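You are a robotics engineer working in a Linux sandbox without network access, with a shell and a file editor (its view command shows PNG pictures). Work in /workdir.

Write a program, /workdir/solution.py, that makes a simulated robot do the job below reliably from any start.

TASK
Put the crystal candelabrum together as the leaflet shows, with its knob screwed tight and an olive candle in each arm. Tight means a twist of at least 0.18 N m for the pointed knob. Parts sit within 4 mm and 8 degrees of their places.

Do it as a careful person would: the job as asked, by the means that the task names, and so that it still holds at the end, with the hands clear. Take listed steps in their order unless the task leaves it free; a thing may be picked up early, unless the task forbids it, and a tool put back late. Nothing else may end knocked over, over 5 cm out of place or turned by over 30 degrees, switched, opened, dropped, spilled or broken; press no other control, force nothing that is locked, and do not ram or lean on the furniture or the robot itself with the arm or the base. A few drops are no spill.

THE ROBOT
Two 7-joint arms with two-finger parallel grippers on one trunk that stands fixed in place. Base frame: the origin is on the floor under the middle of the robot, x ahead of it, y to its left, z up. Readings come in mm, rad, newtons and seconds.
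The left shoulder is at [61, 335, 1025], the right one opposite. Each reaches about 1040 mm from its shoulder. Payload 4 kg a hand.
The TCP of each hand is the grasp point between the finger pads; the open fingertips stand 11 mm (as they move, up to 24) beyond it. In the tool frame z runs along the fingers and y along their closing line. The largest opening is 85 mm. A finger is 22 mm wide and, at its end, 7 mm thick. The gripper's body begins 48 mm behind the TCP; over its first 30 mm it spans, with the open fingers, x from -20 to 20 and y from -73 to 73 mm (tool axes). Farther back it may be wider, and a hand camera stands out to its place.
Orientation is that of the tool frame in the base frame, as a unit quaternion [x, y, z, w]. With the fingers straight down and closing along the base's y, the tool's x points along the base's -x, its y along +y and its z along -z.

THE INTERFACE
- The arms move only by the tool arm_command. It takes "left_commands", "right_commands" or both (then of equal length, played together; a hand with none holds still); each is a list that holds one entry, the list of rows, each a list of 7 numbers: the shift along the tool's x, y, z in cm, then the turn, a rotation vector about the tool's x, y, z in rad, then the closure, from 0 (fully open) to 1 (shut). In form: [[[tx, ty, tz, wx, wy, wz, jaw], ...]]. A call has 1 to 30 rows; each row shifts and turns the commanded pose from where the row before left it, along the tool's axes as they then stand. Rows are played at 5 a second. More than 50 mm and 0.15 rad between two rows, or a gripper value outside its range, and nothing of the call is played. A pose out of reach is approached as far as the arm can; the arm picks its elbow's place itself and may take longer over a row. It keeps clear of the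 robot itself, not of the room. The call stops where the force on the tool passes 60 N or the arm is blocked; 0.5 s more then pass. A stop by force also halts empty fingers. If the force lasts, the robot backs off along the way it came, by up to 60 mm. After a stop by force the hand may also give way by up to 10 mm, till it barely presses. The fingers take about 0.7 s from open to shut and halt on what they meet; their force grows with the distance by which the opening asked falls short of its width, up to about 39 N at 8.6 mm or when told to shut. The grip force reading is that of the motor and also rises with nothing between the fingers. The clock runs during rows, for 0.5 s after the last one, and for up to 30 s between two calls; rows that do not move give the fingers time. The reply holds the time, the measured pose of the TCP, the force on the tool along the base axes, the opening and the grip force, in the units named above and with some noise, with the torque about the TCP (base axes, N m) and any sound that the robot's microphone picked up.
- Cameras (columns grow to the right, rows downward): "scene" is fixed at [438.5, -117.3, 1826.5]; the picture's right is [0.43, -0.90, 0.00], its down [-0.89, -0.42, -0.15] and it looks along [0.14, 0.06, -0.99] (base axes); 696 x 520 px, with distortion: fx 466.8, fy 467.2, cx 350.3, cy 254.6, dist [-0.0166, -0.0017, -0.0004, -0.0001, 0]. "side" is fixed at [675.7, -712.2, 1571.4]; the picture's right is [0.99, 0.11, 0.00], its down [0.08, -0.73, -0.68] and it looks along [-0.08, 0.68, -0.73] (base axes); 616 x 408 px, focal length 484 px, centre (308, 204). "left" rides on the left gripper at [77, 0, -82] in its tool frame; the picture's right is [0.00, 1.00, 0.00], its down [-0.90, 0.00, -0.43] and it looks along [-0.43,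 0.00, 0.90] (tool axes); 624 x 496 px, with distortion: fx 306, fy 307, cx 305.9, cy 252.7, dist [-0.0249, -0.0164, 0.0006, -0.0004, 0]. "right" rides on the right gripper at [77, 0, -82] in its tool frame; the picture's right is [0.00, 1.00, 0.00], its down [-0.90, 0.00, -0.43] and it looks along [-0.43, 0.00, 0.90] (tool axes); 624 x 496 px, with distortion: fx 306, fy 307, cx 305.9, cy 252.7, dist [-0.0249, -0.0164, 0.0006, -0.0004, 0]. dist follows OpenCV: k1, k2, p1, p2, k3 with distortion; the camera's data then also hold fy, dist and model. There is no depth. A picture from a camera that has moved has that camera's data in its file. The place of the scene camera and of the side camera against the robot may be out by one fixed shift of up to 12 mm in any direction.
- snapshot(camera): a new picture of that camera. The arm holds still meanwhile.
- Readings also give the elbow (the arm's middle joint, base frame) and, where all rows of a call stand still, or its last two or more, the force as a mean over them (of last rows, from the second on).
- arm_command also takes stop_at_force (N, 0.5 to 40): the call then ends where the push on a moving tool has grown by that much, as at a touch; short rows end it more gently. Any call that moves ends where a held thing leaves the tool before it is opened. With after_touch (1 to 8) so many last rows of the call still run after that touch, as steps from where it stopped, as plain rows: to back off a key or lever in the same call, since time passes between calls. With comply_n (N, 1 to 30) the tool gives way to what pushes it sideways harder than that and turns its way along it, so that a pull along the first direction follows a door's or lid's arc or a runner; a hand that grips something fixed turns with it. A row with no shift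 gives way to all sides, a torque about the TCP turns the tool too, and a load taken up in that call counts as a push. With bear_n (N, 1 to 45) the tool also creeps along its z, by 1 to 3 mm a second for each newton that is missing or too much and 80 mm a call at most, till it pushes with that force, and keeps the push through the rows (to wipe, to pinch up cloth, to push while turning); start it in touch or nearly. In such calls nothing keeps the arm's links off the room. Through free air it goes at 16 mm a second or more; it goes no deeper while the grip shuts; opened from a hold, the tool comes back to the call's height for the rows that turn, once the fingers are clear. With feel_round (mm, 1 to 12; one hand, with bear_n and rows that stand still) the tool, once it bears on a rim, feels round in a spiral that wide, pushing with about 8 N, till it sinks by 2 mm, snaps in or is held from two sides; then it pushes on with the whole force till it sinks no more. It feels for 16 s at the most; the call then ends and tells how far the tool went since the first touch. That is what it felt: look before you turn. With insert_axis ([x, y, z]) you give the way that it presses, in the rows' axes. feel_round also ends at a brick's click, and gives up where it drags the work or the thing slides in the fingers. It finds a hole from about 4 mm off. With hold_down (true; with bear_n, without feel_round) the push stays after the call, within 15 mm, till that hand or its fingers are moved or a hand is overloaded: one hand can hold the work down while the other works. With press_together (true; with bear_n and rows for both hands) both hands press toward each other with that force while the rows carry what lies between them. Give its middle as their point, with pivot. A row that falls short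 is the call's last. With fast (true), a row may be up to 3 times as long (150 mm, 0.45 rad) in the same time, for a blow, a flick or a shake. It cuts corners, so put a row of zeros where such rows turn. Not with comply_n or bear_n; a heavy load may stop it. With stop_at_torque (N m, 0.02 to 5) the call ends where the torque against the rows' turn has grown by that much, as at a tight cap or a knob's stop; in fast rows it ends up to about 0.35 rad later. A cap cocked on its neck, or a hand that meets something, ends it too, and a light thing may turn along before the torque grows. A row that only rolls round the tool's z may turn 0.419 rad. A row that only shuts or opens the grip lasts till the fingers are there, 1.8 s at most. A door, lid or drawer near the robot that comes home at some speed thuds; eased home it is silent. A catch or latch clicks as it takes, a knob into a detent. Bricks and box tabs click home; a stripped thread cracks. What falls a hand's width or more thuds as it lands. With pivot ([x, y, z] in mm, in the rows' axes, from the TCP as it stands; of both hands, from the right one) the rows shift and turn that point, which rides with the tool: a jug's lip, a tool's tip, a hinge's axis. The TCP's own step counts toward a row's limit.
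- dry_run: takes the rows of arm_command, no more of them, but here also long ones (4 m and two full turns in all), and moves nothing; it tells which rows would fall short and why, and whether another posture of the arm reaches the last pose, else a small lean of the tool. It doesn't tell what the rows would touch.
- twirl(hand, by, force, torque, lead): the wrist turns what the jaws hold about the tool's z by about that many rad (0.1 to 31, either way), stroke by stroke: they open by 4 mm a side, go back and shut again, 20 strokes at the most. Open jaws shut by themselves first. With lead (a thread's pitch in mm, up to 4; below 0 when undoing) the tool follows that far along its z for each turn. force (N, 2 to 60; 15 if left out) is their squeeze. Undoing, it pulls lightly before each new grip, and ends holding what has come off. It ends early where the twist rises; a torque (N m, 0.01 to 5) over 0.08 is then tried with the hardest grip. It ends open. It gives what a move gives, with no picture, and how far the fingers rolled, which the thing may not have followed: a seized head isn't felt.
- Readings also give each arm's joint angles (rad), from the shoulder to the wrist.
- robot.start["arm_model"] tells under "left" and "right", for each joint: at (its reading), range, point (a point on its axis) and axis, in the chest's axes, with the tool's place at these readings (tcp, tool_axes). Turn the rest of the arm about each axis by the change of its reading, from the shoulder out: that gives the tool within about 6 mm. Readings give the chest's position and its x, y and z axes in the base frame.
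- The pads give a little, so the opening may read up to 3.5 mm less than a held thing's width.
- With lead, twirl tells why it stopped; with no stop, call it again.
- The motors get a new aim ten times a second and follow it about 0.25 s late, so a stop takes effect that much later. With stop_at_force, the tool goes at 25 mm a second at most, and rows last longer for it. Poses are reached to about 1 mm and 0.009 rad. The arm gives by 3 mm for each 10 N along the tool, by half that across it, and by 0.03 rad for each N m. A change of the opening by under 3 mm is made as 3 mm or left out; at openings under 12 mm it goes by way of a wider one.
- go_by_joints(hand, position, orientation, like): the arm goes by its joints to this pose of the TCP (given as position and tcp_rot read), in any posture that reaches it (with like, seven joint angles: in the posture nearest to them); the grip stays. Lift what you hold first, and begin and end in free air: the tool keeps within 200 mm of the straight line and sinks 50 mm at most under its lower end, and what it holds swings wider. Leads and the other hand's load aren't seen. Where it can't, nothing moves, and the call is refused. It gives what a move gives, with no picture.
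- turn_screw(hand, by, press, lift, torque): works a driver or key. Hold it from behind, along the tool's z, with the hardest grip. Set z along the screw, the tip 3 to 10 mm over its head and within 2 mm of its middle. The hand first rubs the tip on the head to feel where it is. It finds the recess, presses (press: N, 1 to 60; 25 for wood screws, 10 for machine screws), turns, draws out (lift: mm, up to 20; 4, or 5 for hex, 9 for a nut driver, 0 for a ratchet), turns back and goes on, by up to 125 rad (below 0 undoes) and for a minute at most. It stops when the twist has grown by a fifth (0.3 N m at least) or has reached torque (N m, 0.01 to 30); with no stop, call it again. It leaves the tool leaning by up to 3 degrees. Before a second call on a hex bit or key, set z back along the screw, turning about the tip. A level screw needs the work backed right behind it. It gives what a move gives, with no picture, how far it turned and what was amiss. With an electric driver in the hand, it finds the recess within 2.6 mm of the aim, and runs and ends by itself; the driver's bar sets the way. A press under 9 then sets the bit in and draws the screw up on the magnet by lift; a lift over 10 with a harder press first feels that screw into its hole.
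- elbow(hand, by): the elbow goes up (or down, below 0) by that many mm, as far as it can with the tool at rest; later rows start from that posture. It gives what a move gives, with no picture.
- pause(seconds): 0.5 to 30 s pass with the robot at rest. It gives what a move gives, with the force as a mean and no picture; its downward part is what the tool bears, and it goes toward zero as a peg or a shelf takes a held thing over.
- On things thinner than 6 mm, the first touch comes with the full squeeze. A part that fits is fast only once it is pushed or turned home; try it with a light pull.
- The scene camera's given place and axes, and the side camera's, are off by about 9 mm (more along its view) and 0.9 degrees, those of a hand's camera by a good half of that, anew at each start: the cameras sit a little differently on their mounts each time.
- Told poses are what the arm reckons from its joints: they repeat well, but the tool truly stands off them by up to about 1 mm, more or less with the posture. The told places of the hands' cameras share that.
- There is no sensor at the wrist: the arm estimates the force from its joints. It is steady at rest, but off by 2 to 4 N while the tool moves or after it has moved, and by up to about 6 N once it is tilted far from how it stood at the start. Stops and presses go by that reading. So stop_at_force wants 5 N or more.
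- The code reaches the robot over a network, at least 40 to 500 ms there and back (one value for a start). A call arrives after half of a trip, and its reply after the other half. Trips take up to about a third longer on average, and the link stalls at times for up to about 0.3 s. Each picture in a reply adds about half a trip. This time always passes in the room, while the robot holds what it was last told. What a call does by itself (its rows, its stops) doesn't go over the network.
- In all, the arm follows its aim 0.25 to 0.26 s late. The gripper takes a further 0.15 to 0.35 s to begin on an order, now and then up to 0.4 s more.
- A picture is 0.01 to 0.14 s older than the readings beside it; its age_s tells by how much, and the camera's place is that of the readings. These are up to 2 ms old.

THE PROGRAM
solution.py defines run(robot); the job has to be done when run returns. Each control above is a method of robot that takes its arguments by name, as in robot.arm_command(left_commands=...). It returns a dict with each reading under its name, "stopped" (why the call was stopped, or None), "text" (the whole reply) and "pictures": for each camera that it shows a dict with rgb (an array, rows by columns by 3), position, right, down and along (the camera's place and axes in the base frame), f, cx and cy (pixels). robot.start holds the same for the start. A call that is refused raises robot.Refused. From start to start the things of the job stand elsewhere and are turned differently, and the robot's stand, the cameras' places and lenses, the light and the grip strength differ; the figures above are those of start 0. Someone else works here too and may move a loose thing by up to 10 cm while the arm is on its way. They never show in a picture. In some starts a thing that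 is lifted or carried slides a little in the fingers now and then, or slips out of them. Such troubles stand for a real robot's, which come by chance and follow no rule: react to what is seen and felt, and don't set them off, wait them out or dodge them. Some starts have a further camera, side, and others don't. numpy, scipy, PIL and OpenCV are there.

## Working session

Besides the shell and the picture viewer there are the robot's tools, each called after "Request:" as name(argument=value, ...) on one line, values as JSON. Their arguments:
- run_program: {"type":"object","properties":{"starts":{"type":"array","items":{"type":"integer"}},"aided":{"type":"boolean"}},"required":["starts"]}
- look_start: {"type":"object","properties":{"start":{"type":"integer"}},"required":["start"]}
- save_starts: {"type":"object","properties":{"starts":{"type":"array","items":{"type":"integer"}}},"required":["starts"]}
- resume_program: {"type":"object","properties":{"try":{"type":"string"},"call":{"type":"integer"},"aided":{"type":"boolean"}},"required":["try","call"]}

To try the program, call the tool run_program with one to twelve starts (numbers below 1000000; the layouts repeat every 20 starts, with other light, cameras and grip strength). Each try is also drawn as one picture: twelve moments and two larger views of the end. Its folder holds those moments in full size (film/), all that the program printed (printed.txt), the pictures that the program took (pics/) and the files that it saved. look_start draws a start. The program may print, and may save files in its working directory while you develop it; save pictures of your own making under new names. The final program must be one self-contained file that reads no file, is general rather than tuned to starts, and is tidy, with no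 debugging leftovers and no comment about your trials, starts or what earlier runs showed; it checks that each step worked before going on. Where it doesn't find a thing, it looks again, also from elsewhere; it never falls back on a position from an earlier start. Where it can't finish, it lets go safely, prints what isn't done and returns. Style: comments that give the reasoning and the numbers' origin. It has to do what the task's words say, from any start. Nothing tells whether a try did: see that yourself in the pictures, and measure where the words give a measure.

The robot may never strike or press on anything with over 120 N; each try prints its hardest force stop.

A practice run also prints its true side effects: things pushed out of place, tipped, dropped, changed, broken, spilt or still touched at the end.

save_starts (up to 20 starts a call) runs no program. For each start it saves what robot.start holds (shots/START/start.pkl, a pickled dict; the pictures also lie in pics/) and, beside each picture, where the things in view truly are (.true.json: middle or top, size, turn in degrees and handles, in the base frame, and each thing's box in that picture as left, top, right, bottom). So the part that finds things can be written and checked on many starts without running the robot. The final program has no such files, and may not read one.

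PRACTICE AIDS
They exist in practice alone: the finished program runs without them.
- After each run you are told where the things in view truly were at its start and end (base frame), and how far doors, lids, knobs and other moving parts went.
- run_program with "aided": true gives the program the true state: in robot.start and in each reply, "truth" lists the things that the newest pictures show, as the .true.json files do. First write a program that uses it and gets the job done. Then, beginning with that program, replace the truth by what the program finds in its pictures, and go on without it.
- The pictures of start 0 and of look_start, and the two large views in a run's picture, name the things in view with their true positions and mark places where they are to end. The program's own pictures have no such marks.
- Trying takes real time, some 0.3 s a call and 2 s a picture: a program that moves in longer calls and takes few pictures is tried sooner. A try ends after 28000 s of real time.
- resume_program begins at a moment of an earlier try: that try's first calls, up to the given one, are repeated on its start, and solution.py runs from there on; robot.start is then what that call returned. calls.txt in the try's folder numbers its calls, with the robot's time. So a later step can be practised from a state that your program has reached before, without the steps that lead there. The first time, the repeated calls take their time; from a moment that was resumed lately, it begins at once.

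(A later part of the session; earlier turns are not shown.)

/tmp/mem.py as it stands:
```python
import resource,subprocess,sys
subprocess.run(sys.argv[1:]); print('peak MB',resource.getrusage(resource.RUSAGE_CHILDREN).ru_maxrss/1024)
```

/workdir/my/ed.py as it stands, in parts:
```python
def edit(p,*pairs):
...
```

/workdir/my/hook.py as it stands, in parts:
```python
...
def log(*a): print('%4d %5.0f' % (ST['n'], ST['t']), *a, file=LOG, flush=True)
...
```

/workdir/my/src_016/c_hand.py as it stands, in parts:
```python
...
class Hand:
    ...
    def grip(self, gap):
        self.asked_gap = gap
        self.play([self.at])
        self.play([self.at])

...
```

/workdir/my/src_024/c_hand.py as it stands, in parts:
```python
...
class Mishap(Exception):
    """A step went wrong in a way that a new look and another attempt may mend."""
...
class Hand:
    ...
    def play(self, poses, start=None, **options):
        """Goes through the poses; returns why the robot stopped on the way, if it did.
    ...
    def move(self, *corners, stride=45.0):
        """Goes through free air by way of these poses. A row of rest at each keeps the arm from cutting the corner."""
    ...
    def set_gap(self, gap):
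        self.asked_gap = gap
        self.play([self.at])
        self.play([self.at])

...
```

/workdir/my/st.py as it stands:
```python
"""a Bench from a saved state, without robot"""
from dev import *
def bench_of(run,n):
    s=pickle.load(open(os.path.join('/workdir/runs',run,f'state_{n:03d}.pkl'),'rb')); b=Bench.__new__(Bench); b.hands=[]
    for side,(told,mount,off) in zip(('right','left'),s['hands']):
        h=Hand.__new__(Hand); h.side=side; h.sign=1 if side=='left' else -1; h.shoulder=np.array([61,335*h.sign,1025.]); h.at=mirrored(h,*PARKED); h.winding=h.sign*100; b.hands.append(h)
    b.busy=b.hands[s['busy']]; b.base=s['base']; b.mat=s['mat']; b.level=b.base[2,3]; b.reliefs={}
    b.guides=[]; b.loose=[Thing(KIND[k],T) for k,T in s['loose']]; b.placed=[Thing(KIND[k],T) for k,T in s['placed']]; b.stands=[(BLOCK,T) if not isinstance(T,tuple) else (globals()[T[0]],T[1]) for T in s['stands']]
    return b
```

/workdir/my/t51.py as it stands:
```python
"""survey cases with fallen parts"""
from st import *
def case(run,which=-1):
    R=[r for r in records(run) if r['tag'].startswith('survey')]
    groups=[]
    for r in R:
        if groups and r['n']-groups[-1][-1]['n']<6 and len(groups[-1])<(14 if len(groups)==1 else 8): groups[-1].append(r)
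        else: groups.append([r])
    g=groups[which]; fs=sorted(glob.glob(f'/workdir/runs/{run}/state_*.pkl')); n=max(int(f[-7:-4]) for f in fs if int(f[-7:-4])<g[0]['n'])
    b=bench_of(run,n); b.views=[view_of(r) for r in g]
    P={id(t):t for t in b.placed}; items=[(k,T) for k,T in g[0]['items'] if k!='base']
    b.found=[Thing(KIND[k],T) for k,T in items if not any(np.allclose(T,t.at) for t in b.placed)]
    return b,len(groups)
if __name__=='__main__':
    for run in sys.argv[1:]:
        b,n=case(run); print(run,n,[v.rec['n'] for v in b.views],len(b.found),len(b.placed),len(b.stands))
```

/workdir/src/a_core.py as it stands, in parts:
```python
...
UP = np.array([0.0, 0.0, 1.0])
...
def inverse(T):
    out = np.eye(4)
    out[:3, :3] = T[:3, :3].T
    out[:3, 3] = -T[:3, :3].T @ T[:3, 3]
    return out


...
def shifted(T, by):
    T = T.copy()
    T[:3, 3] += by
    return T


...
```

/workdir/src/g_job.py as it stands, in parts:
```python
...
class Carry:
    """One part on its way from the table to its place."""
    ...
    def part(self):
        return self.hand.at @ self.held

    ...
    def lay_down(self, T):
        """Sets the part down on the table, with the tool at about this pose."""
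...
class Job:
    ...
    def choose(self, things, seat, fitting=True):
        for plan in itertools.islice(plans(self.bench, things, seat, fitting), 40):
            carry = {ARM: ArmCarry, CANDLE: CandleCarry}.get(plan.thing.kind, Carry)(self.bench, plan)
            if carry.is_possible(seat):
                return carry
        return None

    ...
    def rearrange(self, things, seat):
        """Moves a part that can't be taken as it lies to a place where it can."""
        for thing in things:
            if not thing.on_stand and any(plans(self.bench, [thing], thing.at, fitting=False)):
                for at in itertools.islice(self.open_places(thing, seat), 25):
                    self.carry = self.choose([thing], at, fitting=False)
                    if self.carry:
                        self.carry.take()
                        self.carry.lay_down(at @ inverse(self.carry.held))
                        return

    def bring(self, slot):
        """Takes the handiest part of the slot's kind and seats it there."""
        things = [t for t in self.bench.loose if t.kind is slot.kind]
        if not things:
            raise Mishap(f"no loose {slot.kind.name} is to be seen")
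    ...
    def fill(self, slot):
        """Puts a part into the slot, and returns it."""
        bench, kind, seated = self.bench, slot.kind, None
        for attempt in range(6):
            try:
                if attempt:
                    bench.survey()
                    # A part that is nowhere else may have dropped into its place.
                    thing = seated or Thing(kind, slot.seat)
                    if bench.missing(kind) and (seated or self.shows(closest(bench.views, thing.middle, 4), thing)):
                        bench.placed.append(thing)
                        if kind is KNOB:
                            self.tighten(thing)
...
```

```bash
cd /workdir; cat my/t60.py; echo ------; cat my/mock.py; echo ------; cat my/hook.py; echo -----; cat my/build.sh; echo ----; cat my/rig.py; echo ----; cat my/exp2.py; echo; cat my/exp3.py
```

```text
"""can the fallen arms be brought in?"""
from st import *
for f in sorted(glob.glob('my/fallen/*.pkl')):
    n=int(f[-7:-4]); b=bench_of('/workdir/my/fallen',n); j=Job.__new__(Job); j.bench=b
    # as at the arms' stage: the stack is on the stem, and only fallen arms are left
    b.loose=[t for t in b.loose if t.kind in (RING,CANDLE) or t.kind is ARM and not t.on_stand]
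    b.placed=[Thing(k,b.base@pose((0,0,h))) for k,h in ((LARGE_BEAD,36),(HUB,88),(SMALL_BEAD,110),(KNOB,146))]
    for t in [t for t in b.loose if t.kind is ARM]:
        res=[]; t0=time.time()
        for yaw in (0,90,180,270):
            seat=b.base@pose((0,0,88),yaw)@pose((SLOT_RADIUS,0,2.7)); p=next(plans(b,[t],seat),None); how='direct'
            if p is None:
                how='NONE'
                if any(plans(b,[t],t.at,fitting=False)):
                    how='NOPLACE'
                    for at in itertools.islice(j.open_places(t,seat),25):
                        p=next(plans(b,[t],at,False),None)
                        if p: how='move'; break
            res.append(how+('' if p is None else '(%s %s c%s)'%(p.hand.side[0],p.hand.angles(p.pick).round().astype(int),b.relief(t).crowding(p.pick,p.grip))))
        print(n,t.middle.round(),t.at[2,:3].round(1),' '.join(res),'%.0fs'%(time.time()-t0),flush=True)
------
"""Kinematic stand-in for the robot, only for finding coding errors. usage: mock.py [seed] [drop:<kind>...]"""
import sys,os; D='/tmp/mock'+(sys.argv[1] if len(sys.argv)>1 else '0'); os.makedirs(D,exist_ok=True); os.chdir(D)
exec(compile(open('/workdir/solution.py').read(),'solution.py','exec'))
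rng=np.random.default_rng(int(sys.argv[1]) if len(sys.argv)>1 else 0); DROP=[a[5:].replace('_',' ') for a in sys.argv if a.startswith('drop:')]
Z=745; a_=np.radians(25.35); TOLD=np.eye(4); TOLD[:3,:3]=np.array([[0,1,0],[-np.cos(a_),0,-np.sin(a_)],[-np.sin(a_),0,np.cos(a_)]]).T; TOLD[:3,3]=[77,0,-82]
BT=pose((605,-10,Z),-90)
W=[[k,pose((x,y,Z),-90)@k.laid] for k,ps in ((LARGE_BEAD,[(670,125)]),(HUB,[(575,125)]),(SMALL_BEAD,[(660,-135)]),(KNOB,[(575,-135)]),(ARM,[(x,304.5) for x in (565,627,689,751)]),(RING,[(x,y) for x in (710,792) for y in (-220,-315)]),(CANDLE,[(x,y) for x in (560,625) for y in (-230,-310)])) for x,y in ps]
FIX=[(box((-12.5,12.5),(-12.5,12.5),(0,22))+(*T[:2,3],Z),(170,130,90)) for k,T in W if k.stand]+[(lathe((9,0),(9,4))+T[:3,3],(170,130,90)) for k,T in W if k is RING]
FIX+=[(apply(BT,s),(180,178,172) if i==0 else (170,110,40)) for i,s in enumerate(BASE.solids)]
@cache
def tris(key):
    h=ConvexHull(np.frombuffer(key).reshape(-1,3)); return h.simplices,h.equations[:,:3]
class R:
    class Refused(Exception): pass
    def __init__(s):
        s.T={'left':tool_pose((440,134,1042),0),'right':tool_pose((432,-156,1068),0)}; s.yaw={'left':0.,'right':0.}; s.gap={'left':85.3,'right':85.3}; s.held={}; s.d={'left':0,'right':0}; s.inside=False; s.t=0; s.turned=0
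        s.m={k:TOLD@step(rng.normal(size=6)*[3,3,5,.4,.4,.4]) for k in s.T}; s.start=s.rep(); s.start['pictures']={k:s.pic(k) for k in s.T}
    def rep(s,stopped=None):
        d={'stopped':stopped,'text':'time','time':s.t,'chest position':[0,0,1025]}
        for k,T in s.T.items():
            sg=1 if k=='left' else -1; el=np.array([61,335*sg,1400.]); az=heading(T[:3,3]-WRIST*T[:3,2]-el); j=180-sg*(s.yaw[k]-az)
            if abs(j)>178: print('!!! j7',k,j)
            d.update({k+'_position':T[:3,3].round(1).tolist(),k+'_tcp_rot':Rotation.from_matrix(T[:3,:3]).as_quat().round(3).tolist(),k+'_finger_gap':round(s.gap[k],1),k+'_wrist_torque':[0,0,0],k+'_force':[0,0,0],k+'_gripper_force':0,k+'_elbow':el,k+'_joint angles':[0]*6+[np.radians(j)]})
        return d
    def pic(s,k):
        C=s.T[k]@s.m[k]; Ci=inverse(C); im=np.full((496,624,3),(190,175,150),np.uint8)
        def px(P): q=apply(Ci,P); return (np.clip(q[:,:2]/np.maximum(q[:,2:],1)*306+(306,252),-2000,2000)*16).round().astype(np.int32)
        for x in np.linspace(519,870,5)[:-1]:
            for y in np.linspace(-371,352,9)[:-1]: cv2.fillConvexPoly(im,px(oblong(x+44,y+45,45,46,Z)),(55,62,80),8,4)
        P=[(S,c,False,[]) for S,c in FIX]+[(apply(s.T[k],S),(35,35,35),False,[]) for S in finger_solids(s.gap[k])]
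        for kind,T in W:
            for i,S in enumerate(kind.shape.solids):
                L=[apply(T,circle(6.7,71)+(65.6,0,0))] if kind is ARM and i==0 else [apply(T,oblong(0,0,4.45,4.45,22))] if kind is HUB else []
                P.append((apply(T,S),(105,108,50) if kind is CANDLE else (170,110,40),kind.colour==GLASS,L if T[2,2]>.8 else []))
        for S,c,glass,L in sorted(P,key=lambda p:-np.linalg.norm(p[0].mean(0)-C[:3,3])-(1000 if p[0][:,2].max()<Z+19 else 500 if len(p[0])==144 else -40 if p[1]==(105,108,50) else 0)):
            if glass: continue
            t,n=tris(S.tobytes()); uv=px(S)
            for tt,nn in zip(t,n):
                if nn@(C[:3,3]-S[tt[0]])>0: cv2.fillConvexPoly(im,uv[tt],tuple(float(v) for v in np.array(c)*(.75+.25*nn[2]+.1*nn[0])),8,4)
            for l in L: cv2.fillConvexPoly(im,px(l),(60,30,10),8,4)
        for kind,T in W:
            if kind.colour==GLASS:
                p,t=kind.shape.edges(inverse(T)[:3]@C[:,3]); S=apply(T,kind.shape.corners); o=im.copy(); cv2.fillConvexPoly(o,cv2.convexHull(px(S)),(110,120,140),8,4); [cv2.fillConvexPoly(o,px(S)[tt],tuple(float(v) for v in np.array((110,120,140))*(1+.5*np.sin(40*nn.sum()))),8,4) for tt,nn in zip(*tris(S.tobytes())) if nn@(C[:3,3]-S[tt[0]])>0]; [cv2.polylines(o,[px(S)[tt]],True,(20,25,40),1,8,4) for tt in tris(S.tobytes())[0][::3] if kind is not RING]; im=cv2.addWeighted(im,.7,o,.3,0)
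        g=s.gap[k]/2; tip=fingertip(s.gap[k])
        for sg in (-1,1): cv2.fillConvexPoly(im,px(apply(s.T[k],[[11,sg*(g+a),tip-b] for a,b in ((1.65,3.9),(6.85,3.9),(6.85,38.5),(1.65,38.5))])),(120,120,120),8,4)
        im=np.clip(cv2.GaussianBlur(im,(0,0),.6)+rng.normal(size=im.shape)*1.5,0,255).astype(np.uint8); Ct=s.T[k]@TOLD
        cv2.imwrite('pic_%03d_%s.png'%(ST['n']+1,k),im[...,::-1])
        return dict(rgb=im,position=Ct[:3,3],right=Ct[:3,0],down=Ct[:3,1],along=Ct[:3,2],f=306,cx=306,cy=252)
    def snapshot(s,camera): s.t+=.3; return {'pictures':{camera:s.pic(camera)},'time':s.t,'text':''}
    def dry_run(s,**kw):
        (key,rows),=kw.items(); k=key.split('_')[0]; T=s.T[k]; assert len(rows[0])<=30
        for r in rows[0]:
            T=T@step([*np.array(r[:3])*10,*np.degrees(r[3:6])])
            if np.linalg.norm(T[:3,3]-WRIST*T[:3,2]-(61,335*(1 if k=='left' else -1),1025))>735: return {'text':'would fall short','stopped':None}
        return {'text':'every row is in reach','stopped':None}
    def floor(s,kind,T):
        if T[2,2]<-.8: T=T@pose((0,0,kind.shape.corners[:,2].max()),roll=180)
        if T[2,2]<.95: return Z-apply(T,kind.shape.corners)[:,2].min()
        seats=[BT@pose((0,0,{LARGE_BEAD:36,HUB:88,SMALL_BEAD:110,KNOB:152}[kind]))] if kind.count==1 else [BT@pose(yaw=y)@pose((21.5,0,90.7)) for y in range(0,360,90)] if kind is ARM else [A@pose((65.6,0,46 if kind is RING else 49)) for k,A in W if k is ARM]
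        for S in seats:
            o=apply(inverse(S),T[:3,3]); e=np.hypot(*o[:2])
            if e<12: s.inside=o[2]<kind.travel and (s.inside or e<1.2); return (0 if s.inside else kind.travel)-o[2]
        return Z-T[2,3]
    def arm_command(s,stop_at_force=None,feel_round=None,bear_n=None,insert_axis=None,**kw):
        (key,rows),=kw.items(); k=key.split('_')[0]; assert 0<len(rows[0])<=30; s.t+=.8; d0=s.d[k]
        for r in rows[0]:
            assert np.linalg.norm(r[:3])<=5 and np.linalg.norm(r[3:6])<=.15 and 0<=r[6]<=1,r
            s.T[k]=shifted(s.T[k],-s.d[k]*UP); s.d[k]=0; y0=tool_angles(s.T[k])[0]; s.T[k]=s.T[k]@step([*np.array(r[:3])*10,*np.degrees(r[3:6])]); s.yaw[k]+=wrap(tool_angles(s.T[k])[0]-y0); s.t+=.2; want=85.3*(1-r[6]); T=s.T[k]
            if np.linalg.norm(T[:3,3]-WRIST*T[:3,2]-(61,335*(1 if k=='left' else -1),1025))>733: print('!!! reach',T[:3,3])
            if k in s.held:
                w,G=s.held[k]; w[1]=T@G
                if want>s.gap[k]:
                    del s.held[k]; s.gap[k]=want
                    if w[0] is ARM and w[1][2,2]>.8: w[1]=w[1]@pose(pitch=2)
                    continue
                if w[0].name in DROP and apply(w[1],w[0].shape.corners)[:,2].min()>Z+70:
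                    DROP.remove(w[0].name); kind=w[0]; del s.held[k]; s.gap[k]=0
                    for _ in range(999):
                        A=pose((*np.clip(w[1][:2,3]+rng.normal(size=2)*60,(560,-330),(830,310)),Z),rng.uniform(0,360))@kind.rest(rng.integers(1,len(kind.fallen)+1) if kind.fallen else 0); P=apply(A,kind.shape.points)
                        if all(np.linalg.norm(P[:,None,:2]-(S.min(0)+S.max(0))[:2]/2,axis=2).min()>np.ptp(S[:,:2],axis=0).max()*.7+3 for S in [f[0] for f in FIX]+[apply(x[1],x[0].shape.corners) for x in W if x is not w and x[1][2,3]<Z+20]): break
                    w[1]=A; print('DROPPED',kind.name,apply(A,kind.shape.middle),heading(A[:,2])); return s.rep('the held thing left the tool')
                d=s.floor(*w)
                if d>0:
                    s.T[k]=shifted(T,d*UP); w[1]=s.T[k]@G; s.d[k]=d
                    if stop_at_force and 1.2*(d-d0)>stop_at_force: s.d[k]=0; return s.rep('touch')
            elif want<s.gap[k]:
                s.gap[k]=want
                for w,g in [(w,g) for w in W for g in (w[0].grip,*w[0].spare_grips)]:
                    o=apply(inverse(T)@w[1],g.point)
                    if want<g.width and abs(o[0])<16 and abs(o[1])<8 and 0<o[2]<32 and g.endwise==(abs(T[:3,1]@w[1][:3,2])>.7): w[1]=shifted(w[1],-o[1]*T[:3,1]); s.held[k]=(w,inverse(T)@w[1]); s.gap[k]=g.width; break
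            else: s.gap[k]=want
            P=apply(T,gripper_points(round(s.gap[k])))
            for shape,A in [(BASE,BT)]+[(x[0].shape,x[1]) for x in W if x is not s.held.get(k,[0])[0]]:
                if P[:,2].min()<Z+270 and np.linalg.norm(A[:2,3]-T[:2,3])<230:
                    Q=P[(P[:,2]<apply(A,shape.corners)[:,2].max())&(np.linalg.norm(P[:,:2]-A[:2,3],axis=1)<135)]
                    if len(Q) and shape.depth(apply(inverse(A),Q)).max()>1.5: print('!!! collision at',T[:3,3],'with',A[:3,3])
        return s.rep()
    def twirl(s,hand,**kw):
        s.t+=60; s.turned+=1; d=-2*UP*(s.turned<4); s.T[hand]=shifted(s.T[hand],d); s.held.pop(hand,None); s.gap[hand]=34; W[3][1]=shifted(W[3][1],d)
        return s.rep('the twist at the wrist rose to the torque asked for' if s.turned>2 else None)|{'fingers rolled':15. if s.turned<4 else 0.}
run(R())
------


# ---- practice logging
import sys, pickle, time as _time, traceback
np.set_printoptions(suppress=True, precision=1, linewidth=200)
LOG = open('log.txt', 'w'); REC = []; CALLS = []; ST = {'t': 0, 'n': 0, 'pic': 0, 'rep': None}
def log(*a): print('%4d %5.0f' % (ST['n'], ST['t']), *a, file=LOG, flush=True)
class Spy:
    def __init__(s, r): s.r = r; s.start = r.start; s.Refused = r.Refused; ST['t'] = r.start.get('time', 0)
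    def __getattr__(s, name):
        def f(**kw):
            rep = getattr(s.r, name)(**kw); ST['n'] += 1; ST['t'] = rep.get('time', ST['t'])
            if name not in ('snapshot', 'dry_run'): ST['rep'] = rep
            CALLS.append((ST['n'], name, kw, {k: v for k, v in rep.items() if k != 'pictures'}))
            if name == 'dry_run':
                if 'short' in rep['text']: log('   dry', rep['text'][:140])
            elif name != 'snapshot':
                extra = [l for l in rep['text'].split('\n') if not l.startswith(('left', 'right', 'time', 'chest', 'stopped', 'truth'))]
                if (rep['stopped'] and 'stop_at_force' not in kw) or extra: log('   !', name, rep['stopped'], str(extra)[:300])
            return rep
        return f
def _wrap(cls, name, after):
    old = getattr(cls, name)
    def new(self, *a, **k):
        t = _time.process_time(); out = old(self, *a, **k); after(self, out, _time.process_time() - t, *a, **k); return out
    setattr(cls, name, new)
def ang(T): return Rotation.from_matrix(T[:3, :3]).as_euler('ZYX', degrees=True)
def F(h): return np.array(ST['rep'][h.side + '_force'])
def j7(h): return round(np.degrees(ST['rep'][h.side + '_joint angles'][6]))
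def _look(h, v, t):
    ST['pic'] += 1; ST['view'] = v
    REC.append(dict(n=ST['n'], side=h.side, tool=v.tool.copy(), gap=v.gap, mount=h.mount, told=h.told_mount, items=[], tag=''))
    v.rec = REC[-1]
def note(tag, *items):
    REC[-1]['tag'] += tag + ' '; REC[-1]['items'] += [(n, T.copy()) for n, T in items]
def gname(g): return 'base' if g.shape is BASE else 'cup' if g.shape is CUP else 'hub'
_wrap(Hand, 'look', _look)
def _stock(b, out, t, fallen):
    log('stock %.1fs' % t, 'base', b.base[:3, 3], round(heading(b.base[:, 0]), 2), 'off', b.hands[0].offset, 'mat', b.mat.min(0), b.mat.max(0), 'missing', {k.name: b.missing(k) for k in KINDS if b.missing(k)})
    log('     ', '; '.join('%s %s %s s%.2f' % (x.kind.name, x.middle.round(), 'LYING' if x.at[2, 2] < .8 else '', x.score) for x in b.loose))
    for v in b.views: v.rec.update(tool=v.tool.copy(), mount=v.hand.mount, tag='survey', items=[(x.kind.name, x.at.copy()) for x in b.loose + b.placed] + [('base', b.base)])
_wrap(Bench, 'take_stock', _stock)
def _choose(j, c, t, things, seat, fitting=True):
    if c: log('PLAN %.1fs' % t, c.kind.name, '' if fitting else 'MOVE', c.grip.point, c.hand.side, 'from', c.thing.middle.round(), c.hand.angles(c.thing.at @ c.plan.grasp), 'to', seat[:3, 3].round(), c.hand.angles(c.tool_over(seat, 0)))
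    else: log('NO PLAN %.1fs' % t, things[0].kind.name)
_wrap(Job, 'choose', _choose)
_ll = locate_loose
def locate_loose(views, kind, T, behind=(), within=6):
    x = _ll(views, kind, T, behind, within)
    if len(behind) and sys._getframe(1).f_code.co_name == 'take': note('pre', (kind.name, x.at)); log('  pre d', x.at[:3, 3] - T[:3, 3], ang(x.at), 's%.2f' % x.score, 'j7', j7(views[0].hand))
    return x
_wrap(Carry, 'take', lambda c, o, t: log('  took gap', c.hand.gap, 'grip', ST['rep'][c.hand.side + '_gripper_force'], 'held', (c.held @ c.plan.grasp)[:3, 3]))
_sp, _sg = Carry.sight_part, Carry.sight_guide
def sight_part(c, v):
    p0 = c.part; out = _sp(c, v); v.rec['prior'] = p0
    log('  part d', c.part[:3, 3] - p0[:3, 3], ang(c.part @ inverse(p0)), 's%.2f' % edge_scores([v], c.kind.shape, c.part)[0], 'j7', j7(c.hand)); return out
def sight_guide(c, v, guide):
    g0 = guide.at; ST['guide'] = guide; _sg(c, v, guide); note('sight', (c.kind.name, c.part), (gname(guide), guide.at))
    log('  guide d', guide.at[:3, 3] - g0[:3, 3], guide.at[:3, 3], 'yaw %.1f' % heading(guide.at[:, 0]), 's%.2f' % ST['loc'][1])
Carry.sight_part, Carry.sight_guide = sight_part, sight_guide
_wrap(Carry, 'approach', lambda c, o, t, T, *a: log('  aim', o, (c.part - T @ c.held)[:3, 3], ang(c.hand.at @ inverse(T))))
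_wrap(Carry, 'lower', lambda c, o, t, seat, *a, **k: log('  lower', o, apply(inverse(seat), c.part[:3, 3]), 'F', F(c.hand)))
_wrap(Carry, 'lay_down', lambda c, o, t, T: log('  laid', c.thing.middle))
def _isin(c, o, t, seat):
    if hasattr(ST['view'], 'rec') and ST['view'].rec['n'] == ST['n']:
        note('isin', ('arm', c.part)); sh = lattice(*[(-1.5, 0, 1.5)] * 3).reshape(-1, 3)
        log('  is_in', o, 'ratio %.2f' % (edge_scores([ST['view']], ARM.shape, c.part, [t.solid for t in c.bench.placed], sh).max() / c.clearest))
_wrap(ArmCarry, 'is_in', _isin)
_li, _push = LeaningCarry.lean_in, Hand.push
def lean_in(c, seat, toward, *a, **k):
    def push(h, poses, force, start=None):
        o = _push(h, poses, force, start)
        if sys._getframe(1).f_code.co_name == 'lean_in': log('    lean', o, apply(inverse(seat), c.part[:3, 3]), 'F', F(h) @ seat[:3, :3], 'gap', h.gap)
        return o
    Hand.push = push; log('   toward', toward @ seat[:3, :3])
    try: _li(c, seat, toward, *a, **k)
    finally: Hand.push = _push
LeaningCarry.lean_in = lean_in
_wrap(Hand, 'feel', lambda h, o, t, *a: log('  feel', h.at[:3, 3], F(h)))
_loc = locate
def locate(*a, **k):
    ST['loc'] = _loc(*a, **k); return ST['loc']
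def _shows(j, o, t, views, thing):
    note('placed', (thing.kind.name, ST['loc'][0])); log('  shows', o, ST['loc'][0][:3, 3] - thing.at[:3, 3], 's%.2f' % (ST['loc'][1] / thing.kind.sharpness))
_wrap(Job, 'shows', _shows)
_wrap(Job, 'tighten', lambda j, o, t, k: log('  tight', j.bench.busy.at[:3, 3]))
def _follow(b, o, t, views, held=()):
    if o or t > 1.5: log('  FOLLOW', o, b.base[:3, 3], heading(b.base[:, 0]), '%.1fs' % t)
_wrap(Bench, 'follow_base', _follow)
_wrap(Carry, 'withdraw', lambda c, o, t, seat: log('  withdraw', o, apply(inverse(seat), c.part[:3, 3]), 'F', F(c.hand)))
_rescue = Job.rescue
def rescue(j):
    log('MISHAP', traceback.format_exc().strip().split('\n')[-1]); ST['mis'] = ST.get('mis', 0) + 1
    if ST['mis'] > ST.get('cap', 8): raise RuntimeError('too many mishaps')
    return _rescue(j)
Job.rescue = rescue
_fill = Job.fill
def fill(j, slot):
    with open('state_%03d.pkl' % ST['n'], 'wb') as f:
        b = j.bench; pickle.dump(dict(kind=slot.kind.name, base=b.base, mat=b.mat, hands=[(h.told_mount, h.mount, h.offset) for h in b.hands], busy=b.hands.index(b.busy),
            loose=[(x.kind.name, x.at) for x in b.loose], placed=[(x.kind.name, x.at) for x in b.placed], stands=[('BLOCK' if S is BLOCK else 'PIN' if S is PIN else 'PEG', T) for S, T in b.stands]), f)
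    return _fill(j, slot)
Job.fill = fill
_run = run
def run(robot):
    try: _run(Spy(robot))
    finally:
        pickle.dump(REC, open('rec.pkl', 'wb')); pickle.dump(CALLS, open('replies.pkl', 'wb')); log('end')
-----
#!/bin/bash
cd /workdir; if [ "$1" = final ]; then cat src/[a-z]_*.py > solution.py; else cat src/[a-z]_*.py my/hook.py "${@:2}" > solution.py; fi; python3 -c "import solution" && wc -l solution.py
----


# ---- resume rig
def load_job(robot, run, n):
    s = pickle.load(open(f'/workdir/runs/{run}/state_{n:03d}.pkl', 'rb')); K = {k.name: k for k in KINDS}
    rep = robot.pause(seconds=0.5); j = Job.__new__(Job); j.robot = robot; j.carry = None
    b = j.bench = Bench.__new__(Bench); b.hands = []
    for side, (told, mount, off) in zip(('right', 'left'), s['hands']):
        h = Hand.__new__(Hand); h.robot, h.side, h.sign = robot, side, 1 if side == 'left' else -1
        h.shoulder = np.add(rep['chest position'], (61, 335 * h.sign, 0)); h.offset = off; h.read(rep); h.asked_gap = h.gap
        h.mount, h.told_mount, h.calibrated = mount, told, True; b.hands.append(h)
    b.busy = b.hands[s['busy']]; b.base = s['base']; b.mat = s['mat']; b.level = b.base[2, 3]; b.reliefs = {}; b.guides = []; b.views = []; b.variations = itertools.cycle(VARIATIONS)
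    b.loose = [Thing(K[k], T) for k, T in s['loose']]; b.placed = [Thing(K[k], T) for k, T in s['placed']]; b.stands = [(BLOCK, T) if not isinstance(T, tuple) else (globals()[T[0]], T[1]) for T in s['stands']]
    return j
def hub_slots(j):
    hub = j.bench.add_guide(HUB.shape, [t for t in j.bench.placed if t.kind is HUB][0].at, play=1.5, twist=4)
    S = [Slot(ARM, hub, pose(yaw=yaw) @ pose((SLOT_RADIUS, 0, 22 - ARM.travel))) for yaw in (0, 90, 180, 270)]
    return {round(heading(s.seat[:, 0]) / 90) % 4 * 90: s for s in S}
----


# ---- let many parts fall, then survey
def _run(robot):
    import os
    rng = np.random.default_rng(int(np.asarray(robot.start['pictures']['left']['rgb']).sum()) % 100000); log('cwd', os.getcwd())
    j = Job(robot); b = j.bench; b.explore(); B = b.base
    hub = B @ pose((0, 0, 88)); arm = lambda y: hub @ pose(yaw=y) @ pose((SLOT_RADIUS, 0, 2.7))
    seats = {LARGE_BEAD: lambda: B @ pose((0, 0, 36)), HUB: lambda: hub, SMALL_BEAD: lambda: B @ pose((0, 0, 110)), KNOB: lambda: B @ pose((0, 0, 152)),
             ARM: lambda: arm(90 * rng.integers(4)), RING: lambda: arm(90 * rng.integers(4)) @ pose((CUP_RADIUS, 0, FLANGE)), CANDLE: lambda: arm(90 * rng.integers(4)) @ pose((CUP_RADIUS, 0, CUP_FLOOR))}
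    for kind in (RING, RING, KNOB, SMALL_BEAD, LARGE_BEAD, ARM, ARM, CANDLE, CANDLE):
        try:
            seat = seats[kind](); c = j.carry = j.choose([t for t in b.loose if t.kind is kind], seat)
            if not c: continue
            c.take(); h = c.hand
            if rng.random() < 0.25:
                way = b.relief().route(h, h.at, c.tool_over(seat, kind.travel + HOVER), c.load); top = way[0] if len(way) > 1 else shifted(h.at, 100 * UP)
                mid = h.between(top, way[-2] if len(way) > 2 else way[-1], 10); h.move(top, mid[int(len(mid) * rng.uniform(0.1, 0.6))])
            else:
                h.move(shifted(h.at, rng.uniform(10, 90) * UP))
            log('DROP', kind.name, c.part[:3, 3]); h.set_gap(c.grip.opening); h.move(shifted(h.at, max(0, 1000 - h.at[2, 3]) * UP))
        except (Mishap, robot.Refused) as m:
            log('MISHAP', m); j.rescue()
    with open('state_%03d.pkl' % ST['n'], 'wb') as f:
        pickle.dump(dict(kind='', base=b.base, mat=b.mat, hands=[(h.told_mount, h.mount, h.offset) for h in b.hands], busy=b.hands.index(b.busy),
            loose=[(x.kind.name, x.at) for x in b.loose], placed=[], stands=[('BLOCK' if S is BLOCK else 'PIN' if S is PIN else 'PEG', T) for S, T in b.stands]), f)
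    b.survey(); b.survey(); b.use(None)

_take = Carry.take
def take_high(c, by):
    g = c.plan.grasp; c.plan.grasp = shifted(g, by * UP); c.held = inverse(c.plan.grasp)
    try: c.take()
    finally: c.held = c.held @ c.plan.grasp @ inverse(g) if False else shifted(c.held, (inverse(g) - inverse(c.plan.grasp))[:3, 3]); c.plan.grasp = g
def _run(robot):
    j = load_job(robot, '021_start59', 137); b = j.bench; slot = hub_slots(j)[180]
    for _ in range(2):
        c = j.carry = j.choose([t for t in b.loose if t.kind is ARM and t.middle[0] > 720], slot.seat); hand = c.hand
        try: take_high(c, 15); break
        except Mishap as m: log('MISHAP', m); j.rescue(); b.loose += [] if c.thing in b.loose else [c.thing]
    b.travel(hand, c.lookout(slot.seat, 0), c.load)
    for k, off in enumerate(((0, 0), (0, 0), (-0.7, 0), (0, 0.7), (0, -0.7), (0.7, 0))):
        v = hand.look(); c.clearest = max(c.clearest, c.sight_part(v)); c.sight_guide(v, slot.guide)
        log('TRIAL', off, 'slid %.1f' % c.slid, 'twist', ang(c.plan.grasp @ c.held))
        s2 = Slot(ARM, Guide(HUB.shape, slot.guide.at, 1), slot.offset @ pose((*off, 0)))
        c.enter(s2, 0); log('RESULT', c.is_in(slot.seat))
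        hand.move(shifted(hand.at, (ARM.travel + 8 - c.height_over(slot.seat)) * UP), c.lookout(slot.seat, k % 2 * k), stride=10)
    c.put_aside(); b.survey(); b.use(None)
```

```bash
cd /workdir; my/build.sh dev; (timeout 560 python3 my/t60.py > /tmp/t60.txt 2>&1 &) ; timeout 570 python3 /tmp/mem.py my/mock.py 1 drop:candle drop:knob 2>&1 | tail -20; cat /tmp/t60.txt
```

```text
1838 solution.py
                        pass_fds, cwd, env,
                        ^^^^^^^^^^^^^^^^^^^
    ...<5 lines>...
                        gid, gids, uid, umask,
                        ^^^^^^^^^^^^^^^^^^^^^^
                        start_new_session, process_group)
                        ^^^^^^^^^^^^^^^^^^^^^^^^^^^^^^^^^
    self._posix_spawn(args, executable, env, restore_signals, close_fds,
    ~~~~~~~~~~~~~~~~~^^^^^^^^^^^^^^^^^^^^^^^^^^^^^^^^^^^^^^^^^^^^^^^^^^^
                      p2cread, p2cwrite,
                      ^^^^^^^^^^^^^^^^^^
                      c2pread, c2pwrite,
                      ^^^^^^^^^^^^^^^^^^
                      errread, errwrite)
                      ^^^^^^^^^^^^^^^^^^
    self.pid = os.posix_spawn(executable, args, env, **kwargs)
               ~~~~~~~~~~~~~~^^^^^^^^^^^^^^^^^^^^^^^^^^^^^^^^^
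PermissionError: [Errno 13] Permission denied: 'my/mock.py'
```

```bash
cd /workdir; cat /tmp/mem.py; timeout 570 python3 /tmp/mem.py python3 my/mock.py 1 drop:candle drop:knob 2>&1 | tail -20; cat /tmp/t60.txt
```

```text
import resource,subprocess,sys
subprocess.run(sys.argv[1:]); print('peak MB',resource.getrusage(resource.RUSAGE_CHILDREN).ru_maxrss/1024)
DROPPED knob [ 620.2 -155.1  758.1] -121.91247017861195
knob: the held thing left the tool
knob: the fingers closed to 0.0 mm, which is not the knob
knob: the knob does not go into its place
!!! collision at [ 604.  -144.9  774.2] with [ 612.7 -153.7  758.7]
!!! collision at [ 604.  -144.9  774.2] with [ 612.7 -153.7  758.7]
knob: the fingers closed to 0.0 mm, which is not the knob
!!! collision at [ 604.  -144.9  774.2] with [ 612.7 -153.7  758.7]
!!! collision at [ 604.  -144.9  774.2] with [ 612.7 -153.7  758.7]
!!! collision at [ 605.1 -146.9  774.2] with [ 612.7 -153.7  758.7]
!!! collision at [ 605.1 -146.9  774.2] with [ 612.7 -153.7  758.7]
knob: the fingers closed to 0.0 mm, which is not the knob
!!! collision at [ 605.1 -146.9  774.2] with [ 612.7 -153.7  758.7]
!!! collision at [ 605.1 -146.9  774.2] with [ 612.7 -153.7  758.7]
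knob: the knob is not where it was
stopped: gave up on the knob; not in place: 1 knob, 4 arm, 4 ring, 4 candle
peak MB 282.68359375
39 [595. 153. 758.] [-0.1 -0.9  0.4] move(l [150   8  16] c0) NOPLACE direct(l [143 -16  17] c0) direct(l [143 -16  17] c0) 4s
46 [734. 256. 764.] [-0.2  1.   0.1] direct(l [175  41  12] c6) direct(l [175  41  12] c6) move(l [172  31  11] c1.5) NOPLACE 4s
47 [621. 266. 762.] [-0.2  0.9  0.5] direct(l [178  46  11] c6) direct(l [180  50  12] c6) direct(l [180  50  12] c6) NOPLACE 4s
48 [611. 143. 758.] [0.  1.  0.2] move(l [266  25   3] c0) move(l [266  25   3] c0) move(l [85 -5 -3] c0) NOPLACE 9s
```

```bash
cd /workdir; grep -n -A60 "knob" /tmp/mock1/log.txt | cut -c1-260 | grep -v "arm \[" | sed -n 20,90p; cat /tmp/t60.txt
```

```text
23-  97   141   took gap 30.3 grip 0 held [0.  0.  0.1]
24-  99   145   part d [-0.2  0.4 -0.2] [-0.1  0.3  0.5] s0.53 j7 -103
25-  99   145   guide d [-0.1 -0.3  0. ] [605.2  -9.  746.8] yaw 0.0 s0.85
26- 102   149   aim True [0.  0.  0.1] [ 0.1  0.  -0.1]
27- 103   154   lower True [ 0.   0.  -0.1] F [0 0 0]
28- 107   158   shows True [-0.   0.4  0. ] s1.06
29: 108   158 PLAN 0.5s knob  (0, 0, 12) right from [ 575. -134.  759.] [-193.9    0.     0. ] to [605.  -9. 899.] [-195.    0.    0.]
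30- 110   162   pre d [1.2 0.5 0. ] [0.4 0.  0. ] s1.41 j7 -35
31- 114   169   took gap 26.2 grip 0 held [0.  0.  0.1]
32- 115   170    ! arm_command the held thing left the tool []
33- 115   170 MISHAP Mishap: the held thing left the tool
34- 143   198 stock 2.3s base [605.2 -10.  746.8] 0.02 off [0.1 1.5 0.1] mat [ 520.2 -370. ] [870.2 350. ] missing {}
36: 144   198 PLAN 0.3s knob  (0, 0, 12) left from [669. 122. 759.] [190.2   0.    0. ] to [605.  -9. 899.] [195.   0.   0.]
37- 146   200   pre d [-2.6  0.6  0. ] [10.4  0.   0. ] s0.65 j7 -29
38- 146   200   pre d [-2.6  0.6  0. ] [10.4  0.   0. ] s0.65 j7 -29
39: 149   205 MISHAP Mishap: the fingers closed to 0.0 mm, which is not the knob
40- 177   234 stock 2.5s base [605.2 -10.  746.8] 0.02 off [0.1 1.5 0.1] mat [ 520.2 -370. ] [870.2 350. ] missing {}
42: 178   234 PLAN 0.3s knob  (0, 0, 12) right from [ 620. -155.  759.] [-119.9    0.     0. ] to [605.  -9. 899.] [-105.    0.    0.]
43- 180   237   pre d [0.  0.9 0. ] [-18.4   0.    0. ] s0.88 j7 42
44- 184   244   took gap 26.2 grip 0 held [ 0.  0. -0.]
45- 186   247   part d [0.2 0.6 0.1] [-0.   0.2 -0.7] s0.60 j7 44
46- 186   247   guide d [0.1 0.8 0. ] [605.3  -8.2 746.8] yaw 0.0 s0.91
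47- 189   251   aim True [ 0.  -0.1  0. ] [ 0.  -0.  -0.1]
48- 190   255   lower False [  0.    0.  -15.5] F [0 0 0]
49- 191   257   withdraw True [ 0.  -0.1 14.4] F [0 0 0]
50- 193   259   part d [-0.   0.1  0.2] [ 0.   0.2 -0.4] s0.50 j7 44
51- 193   259   guide d [0.2 0.1 0. ] [605.4  -8.1 746.8] yaw 0.0 s0.96
52- 196   264   aim True [-0.1  0.1 -0. ] [-0.1 -0.1 -0. ]
53- 197   268   lower False [ -0.1   0.1 -14.5] F [0 0 0]
54- 198   270   withdraw True [ 0.   0.1 14.5] F [0 0 0]
55- 200   272   part d [-0.1 -0.3  0. ] [-0.   0.2 -0.6] s0.52 j7 44
56- 200   272   guide d [-0.2  0.1  0. ] [605.2  -8.  746.8] yaw 0.0 s0.92
57- 203   276   aim True [0.1 0.  0.1] [-0.  0.  0.]
58- 204   280   lower False [  0.1  -0.1 -15.4] F [0 0 0]
59- 205   282   withdraw True [ 0.2 -1.3 14.5] F [0 0 0]
60- 207   284   part d [-0.1  0.   0.1] [-0.   0.  -0.2] s0.61 j7 45
61- 207   284   guide d [-0.  -0.3  0. ] [605.2  -8.2 746.8] yaw 0.0 s0.91
62- 210   289   aim True [ 0.  -0.  -0.1] [-0.1 -0.1  0.1]
63- 211   292   lower False [  0.   -0.  -14.6] F [0 0 0]
64- 212   294   withdraw True [ 0.8  1.  14.5] F [0 0 0]
65- 214   296   part d [0.1 0.3 0.2] [-0.   0.   0.2] s0.60 j7 46
66- 214   296   guide d [0.2 0.1 0. ] [605.4  -8.1 746.8] yaw 0.0 s0.89
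67- 217   301   aim True [ 0. -0.  0.] [ 0.  -0.1  0. ]
68- 218   305   lower False [  0.   -0.  -15.5] F [0 0 0]
69- 219   307   withdraw True [-1.3 -0.2 14.5] F [0 0 0]
70- 221   309   part d [0.  0.2 0.2] [-0.   0.   0.1] s0.57 j7 44
71- 221   309   guide d [-0.1  0.1  0. ] [605.3  -8.1 746.8] yaw 0.0 s0.96
72- 224   313   aim True [-0.  0. -0.] [ 0. -0. -0.]
73- 225   317   lower False [ -0.    0.  -14.5] F [0 0 0]
74- 226   319   withdraw True [ 1.1 -0.7 14.6] F [0 0 0]
75- 228   321   part d [-0.1 -0.3 -0. ] [-0.   0.2 -0.5] s0.61 j7 44
76- 228   321   guide d [-0.1 -0.1  0. ] [605.2  -8.2 746.8] yaw 0.0 s0.91
77- 231   326   aim True [ 0.  -0.   0.1] [0.  0.  0.1]
78- 232   330   lower False [  0.   -0.  -15.4] F [0 0 0]
79- 233   332   withdraw True [-0.3  1.3 14.5] F [0 0 0]
80- 235   334   part d [0.  0.  0.1] [-0.   0.1 -0. ] s0.61 j7 46
81- 235   334   guide d [ 0.1 -0.1  0. ] [605.3  -8.3 746.8] yaw 0.0 s0.89
82- 238   338   aim True [ 0.  0. -0.] [-0.  -0.   0.1]
83- 239   342   lower False [  0.    0.  -14.5] F [0 0 0]
84- 240   344   withdraw True [-0.6 -1.1 14.6] F [0 0 0]
85: 241   346 MISHAP Mishap: the knob does not go into its place
86- 246   359   laid [ 605.1 -144.7  759.7]
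87- 271   383 stock 2.4s base [605.2 -10.  746.8] 0.02 off [0.1 1.5 0.1] mat [ 520.2 -370. ] [870.2 350. ] missing {}
89: 273   386 PLAN 0.3s knob  (0, 0, 12) right from [ 604. -144.  760.] [-139.7   -0.    -0.1] to [605.  -8. 899.] [-105.    0.    0.]
90- 275   390   pre d [-0.1  0.9  0. ] [-114.7   -0.    -0.1] s0.59 j7 21
91- 275   390   pre d [-0.1  0.9  0. ] [-114.7   -0.    -0.1] s0.59 j7 21
92: 278   395 MISHAP Mishap: the fingers closed to 0.0 mm, which is not the knob
93- 306   422 stock 2.3s base [605.2 -10.  746.8] 0.02 off [0.1 1.5 0.1] mat [ 520.2 -370. ] [870.2 350. ] missing {}
95: 308   425 PLAN 0.3s knob  (0, 0, 12) right from [ 604. -144.  760.] [-120.3   -0.    -0.1] to [605.  -8. 899.] [-105.    0.    0.]
96- 310   429   pre d [ 0.8 -0.8  0. ] [-104.7   -0.    -0.1] s0.64 j7 41
97- 310   429   pre d [ 0.8 -0.8  0. ] [-104.7   -0.    -0.1] s0.64 j7 41
39 [595. 153. 758.] [-0.1 -0.9  0.4] move(l [150   8  16] c0) NOPLACE direct(l [143 -16  17] c0) direct(l [143 -16  17] c0) 4s
46 [734. 256. 764.] [-0.2  1.   0.1] direct(l [175  41  12] c6) direct(l [175  41  12] c6) move(l [172  31  11] c1.5) NOPLACE 4s
47 [621. 266. 762.] [-0.2  0.9  0.5] direct(l [178  46  11] c6) direct(l [180  50  12] c6) direct(l [180  50  12] c6) NOPLACE 4s
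48 [611. 143. 758.] [0.  1.  0.2] move(l [266  25   3] c0) move(l [266  25   3] c0) move(l [85 -5 -3] c0) NOPLACE 9s
```

```bash
cd /workdir; cat /tmp/t60.txt | tail -n +5; pgrep -af t60; cat my/t57.py; cat my/st.py; ls my/fallen; grep -h -o "knob \[[^]]*\] [A-Z]* s[0-9.]*" runs/02[014]_start*/log.txt | awk '{print $NF, $(NF-1)}' | sort | uniq -c | awk '{printf "%s%s:%s ", $2, ($3=="LYING"?"L":""), $1}'; echo; grep -h -o "hub \[[^]]*\] [A-Z]* s[0-9.]*" runs/02[014]_start*/log.txt | awk '{print $NF, $(NF-1)}' | sort | uniq -c | awk '{printf "%s%s:%s ", $2, ($3=="LYING"?"L":""), $1}'
```

```text
48 [678. 109. 765.] [ 0.5  0.6 -0.6] NOPLACE NOPLACE NOPLACE NOPLACE 35s
49 [644. 167. 758.] [0.1 1.  0.2] move(l [20 11  4] c0) move(l [20 11  4] c0) move(l [20 11  4] c0) NOPLACE 4s
50 [615. 141. 765.] [-0.2  1.  -0.2] move(l [138 -17 -12] c0) move(l [138 -17 -12] c0) move(l [138 -17 -12] c0) NOPLACE 5s
50 [655. 221. 773.] [-0.9 -0.5 -0.1] NOPLACE NOPLACE NOPLACE NOPLACE 21s
51 [606. 250. 762.] [-0.3  0.9  0.4] direct(l [ 52 -49  -5] c0) direct(l [ 52 -49  -5] c0) direct(l [232  49   5] c0) direct(r [-128   49    5] c0) 0s
51 [720. 249. 762.] [-0.5 -0.7  0.5] move(l [304  11  11] c0) NOPLACE direct(l [125 -16 -11] c0) direct(l [125 -16 -11] c0) 4s
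52 [748. 208. 758.] [ 0.1 -1.   0.1] move(l [214  43  -8] c0) NOPLACE direct(l [ 59 -45 -24] c0) direct(l [ 59 -45 -24] c0) 5s
53 [569. 211. 758.] [0.  0.9 0.4] direct(l [129 -21 -23] c0) direct(l [129 -21 -23] c0) direct(l [ 93 -26  23] c0) NOPLACE 3s
53 [528. 249. 757.] [ 0.3  0.9 -0.2] move(l [248  45  29] c0) move(l [ 57 -27 -23] c0) move(l [248  45  29] c0) NOPLACE 4s
59 [ 547. -109.  756.] [ 0.3  0.9 -0.1] move(r [-59  44  28] c0) move(r [-59  44  28] c0) move(r [-59  44  28] c0) NOPLACE 6s
"""standard search on fallen glass"""
from t51 import *
ims=[]
for run in ['020_start48','020_start49','020_start50','020_start51','020_start52','020_start53']:
  for which in (-2,-1):
    try: b,n=case(run,which)
    except Exception as e: print(run,'x',e); continue
    b.take_stock(True)
    print(run,which,{k.name:b.missing(k) for k in KINDS if b.missing(k) and k.colour==GLASS},'; '.join('%s %s ax%s s%.2f'%(t.kind.name[:5],t.middle.round(),t.at[:3,2].round(1),t.score) for t in b.loose if t.kind in (LARGE_BEAD,SMALL_BEAD)))
    for t in b.loose:
        if t.kind.colour==GLASS and t.at[2,2]<.8:
            c=t.middle; vs=closest(b.views,c,2)
            ims.append(vcat([label(show(v,[t.solid],s=1.4,box_=(*(v.project(c)-50),*(v.project(c)+50)),dots=d),'%s s%.2f'%(run[-2:],t.score)) for v in vs for d in (0,1)]))
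cv2.imwrite('/tmp/v.png',hcat(ims))
"""a Bench from a saved state, without robot"""
from dev import *
def bench_of(run,n):
    s=pickle.load(open(os.path.join('/workdir/runs',run,f'state_{n:03d}.pkl'),'rb')); b=Bench.__new__(Bench); b.hands=[]
    for side,(told,mount,off) in zip(('right','left'),s['hands']):
        h=Hand.__new__(Hand); h.side=side; h.sign=1 if side=='left' else -1; h.shoulder=np.array([61,335*h.sign,1025.]); h.at=mirrored(h,*PARKED); h.winding=h.sign*100; b.hands.append(h)
    b.busy=b.hands[s['busy']]; b.base=s['base']; b.mat=s['mat']; b.level=b.base[2,3]; b.reliefs={}
    b.guides=[]; b.loose=[Thing(KIND[k],T) for k,T in s['loose']]; b.placed=[Thing(KIND[k],T) for k,T in s['placed']]; b.stands=[(BLOCK,T) if not isinstance(T,tuple) else (globals()[T[0]],T[1]) for T in s['stands']]
    return b
state_039.pkl
state_046.pkl
state_047.pkl
state_048.pkl
state_049.pkl
state_050.pkl
state_051.pkl
state_052.pkl
state_053.pkl
state_059.pkl
s0.95:1 s0.95:1 s0.96:1 s0.97:1 s0.98:1 s1.00:2 s1.01:3 s1.02:1 s1.03:1 s1.06:1 s1.06:1 s1.10:1 s1.12:2 s1.13:1 s1.16:1 s1.16:1 s1.17:2 s1.19:1 s1.19:1 s1.20:1 s1.21:2 s1.23:3 s1.23:1 s1.24:1 s1.25:1 s1.26:1 s1.27:1 s1.28:2 s1.29:2 s1.30:1 s1.33:2 s1.36:1 s1.37:1 
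s0.77:1 s0.78:1 s0.96:1 s0.98:2 s0.99:1 s1.01:2 s1.02:3 s1.02:1 s1.03:1 s1.03:2 s1.08:1 s1.10:1 s1.10:1 s1.19:1 s1.21:1 s1.23:2 s1.26:1 s1.26:1 s1.29:1 s1.30:1 s1.30:1 s1.31:1 s1.32:1 s1.33:1 s1.34:1 s1.35:1 s1.36:2 s1.36:1 s1.37:1 s1.37:1 s1.38:1 s1.38:1 s1.39:1 s1.41:2 s1.45:1 
```

```bash
cd /workdir; grep -h "knob" /tmp/mock1/log.txt | grep -o "knob \[[^]]*\] [A-Z]* s[0-9.]*"; cat my/t55.py; cat my/t51.py
```

```text
knob [ 575. -134.  759.]  s1.68
knob [ 575. -134.  759.]  s1.35
knob [669. 122. 759.]  s0.91
knob [ 620. -155.  759.]  s0.94
knob [ 604. -144.  760.]  s0.95
knob [ 604. -144.  760.]  s0.81
knob [ 604. -145.  760.]  s0.78
"""current take_stock on the fallen cases"""
from t51 import *
for run in ['020_start48','020_start50','020_start51','020_start52','020_start53','021_start59','017_start46','017_start47','016_start39']:
    b,n=case(run); t0=time.time(); b.take_stock(True)
    print(run,len(b.views),'placed',len(b.placed),'missing',{k.name:b.missing(k) for k in KINDS if b.missing(k)},'%.1fs'%(time.time()-t0))
    print('    ','; '.join('%s %s z%.2f s%.2f'%(t.kind.name[:5],t.middle.round(),t.at[2,2],t.score) for t in b.loose if t.kind.colour!=GLASS and not t.on_stand or t.score<0.7))
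"""survey cases with fallen parts"""
from st import *
def case(run,which=-1):
    R=[r for r in records(run) if r['tag'].startswith('survey')]
    groups=[]
    for r in R:
        if groups and r['n']-groups[-1][-1]['n']<6 and len(groups[-1])<(14 if len(groups)==1 else 8): groups[-1].append(r)
        else: groups.append([r])
    g=groups[which]; fs=sorted(glob.glob(f'/workdir/runs/{run}/state_*.pkl')); n=max(int(f[-7:-4]) for f in fs if int(f[-7:-4])<g[0]['n'])
    b=bench_of(run,n); b.views=[view_of(r) for r in g]
    P={id(t):t for t in b.placed}; items=[(k,T) for k,T in g[0]['items'] if k!='base']
    b.found=[Thing(KIND[k],T) for k,T in items if not any(np.allclose(T,t.at) for t in b.placed)]
    return b,len(groups)
if __name__=='__main__':
    for run in sys.argv[1:]:
        b,n=case(run); print(run,n,[v.rec['n'] for v in b.views],len(b.found),len(b.placed),len(b.stands))
```

```bash
cd /workdir/my; python3 - <<'EOF'
from ed import edit
edit('src/g_job.py',
('''                        self.carry.lay_down(at @ inverse(self.carry.held))
                        return
''','''                        self.carry.lay_down(at @ inverse(self.carry.held))
                        return
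                self.carry = self.choose([thing], thing.at, fitting=False)
                if self.carry:  # once it is put aside, it will topple into a pose of rest
                    self.carry.take()
                    raise Mishap(f"the {thing.kind.name} was leaning on something")
'''),
('''        for attempt in range(6):
            try:''','''        for attempt in range(8):
            try:'''))
EOF
cat > exp4.py <<'EOF'


# ---- the whole job, with parts let go at lift-off
_take = Carry.take
def take(c):
    if 'rng' not in ST:
        import os; n = int(os.getcwd().rstrip('/').split('start')[-1]) if 'start' in os.getcwd() else 0
        r = ST['rng'] = np.random.default_rng(n); ST['cap'] = 14; ST['count'] = {}
        ST['drops'] = {('arm', r.integers(1, 5)), [('candle', r.integers(1, 5)), ('arm', r.integers(1, 5)), ('large bead', 1), ('small bead', 1)][n % 4]}; log('DROPS', ST['drops'])
    r = ST['rng']; _take(c); k = c.kind.name; ST['count'][k] = ST['count'].get(k, 0) + 1
    if (k, ST['count'][k]) in ST['drops']:
        h = c.hand; more = r.choice([0, 0, 15, 50]) if k == 'arm' else r.choice([15, 40, 60])
        if more: h.move(shifted(h.at, more * UP))
        h.play([shifted(h.at, np.r_[r.normal(size=2) * 3, 0])])
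        log('DROP', k, more, c.part[:3, 3]); h.set_gap(c.grip.opening); raise Mishap('let go on purpose')
Carry.take = take
EOF
cd ..; my/build.sh dev; timeout 570 python3 /tmp/mem.py python3 my/mock.py 2 drop:candle drop:arm drop:small_bead 2>&1 | tail -20
```

```text
1842 solution.py
DROPPED small bead [788.1 -38.5 760.2] -63.99707659188748
small bead: the held thing left the tool
!!! collision at [595.6 -13.7 877.5] with [604.8 -10.  833. ]
!!! collision at [595.6 -13.7 875.5] with [604.8 -10.  833. ]
DROPPED arm [581.7 161.9 758.2] 72.37724076020932
arm: the held thing left the tool
DROPPED candle [ 623.6 -186.7  751.4] -176.0668683191277
candle: the held thing left the tool
done: the candelabrum is together
peak MB 309.828125
```

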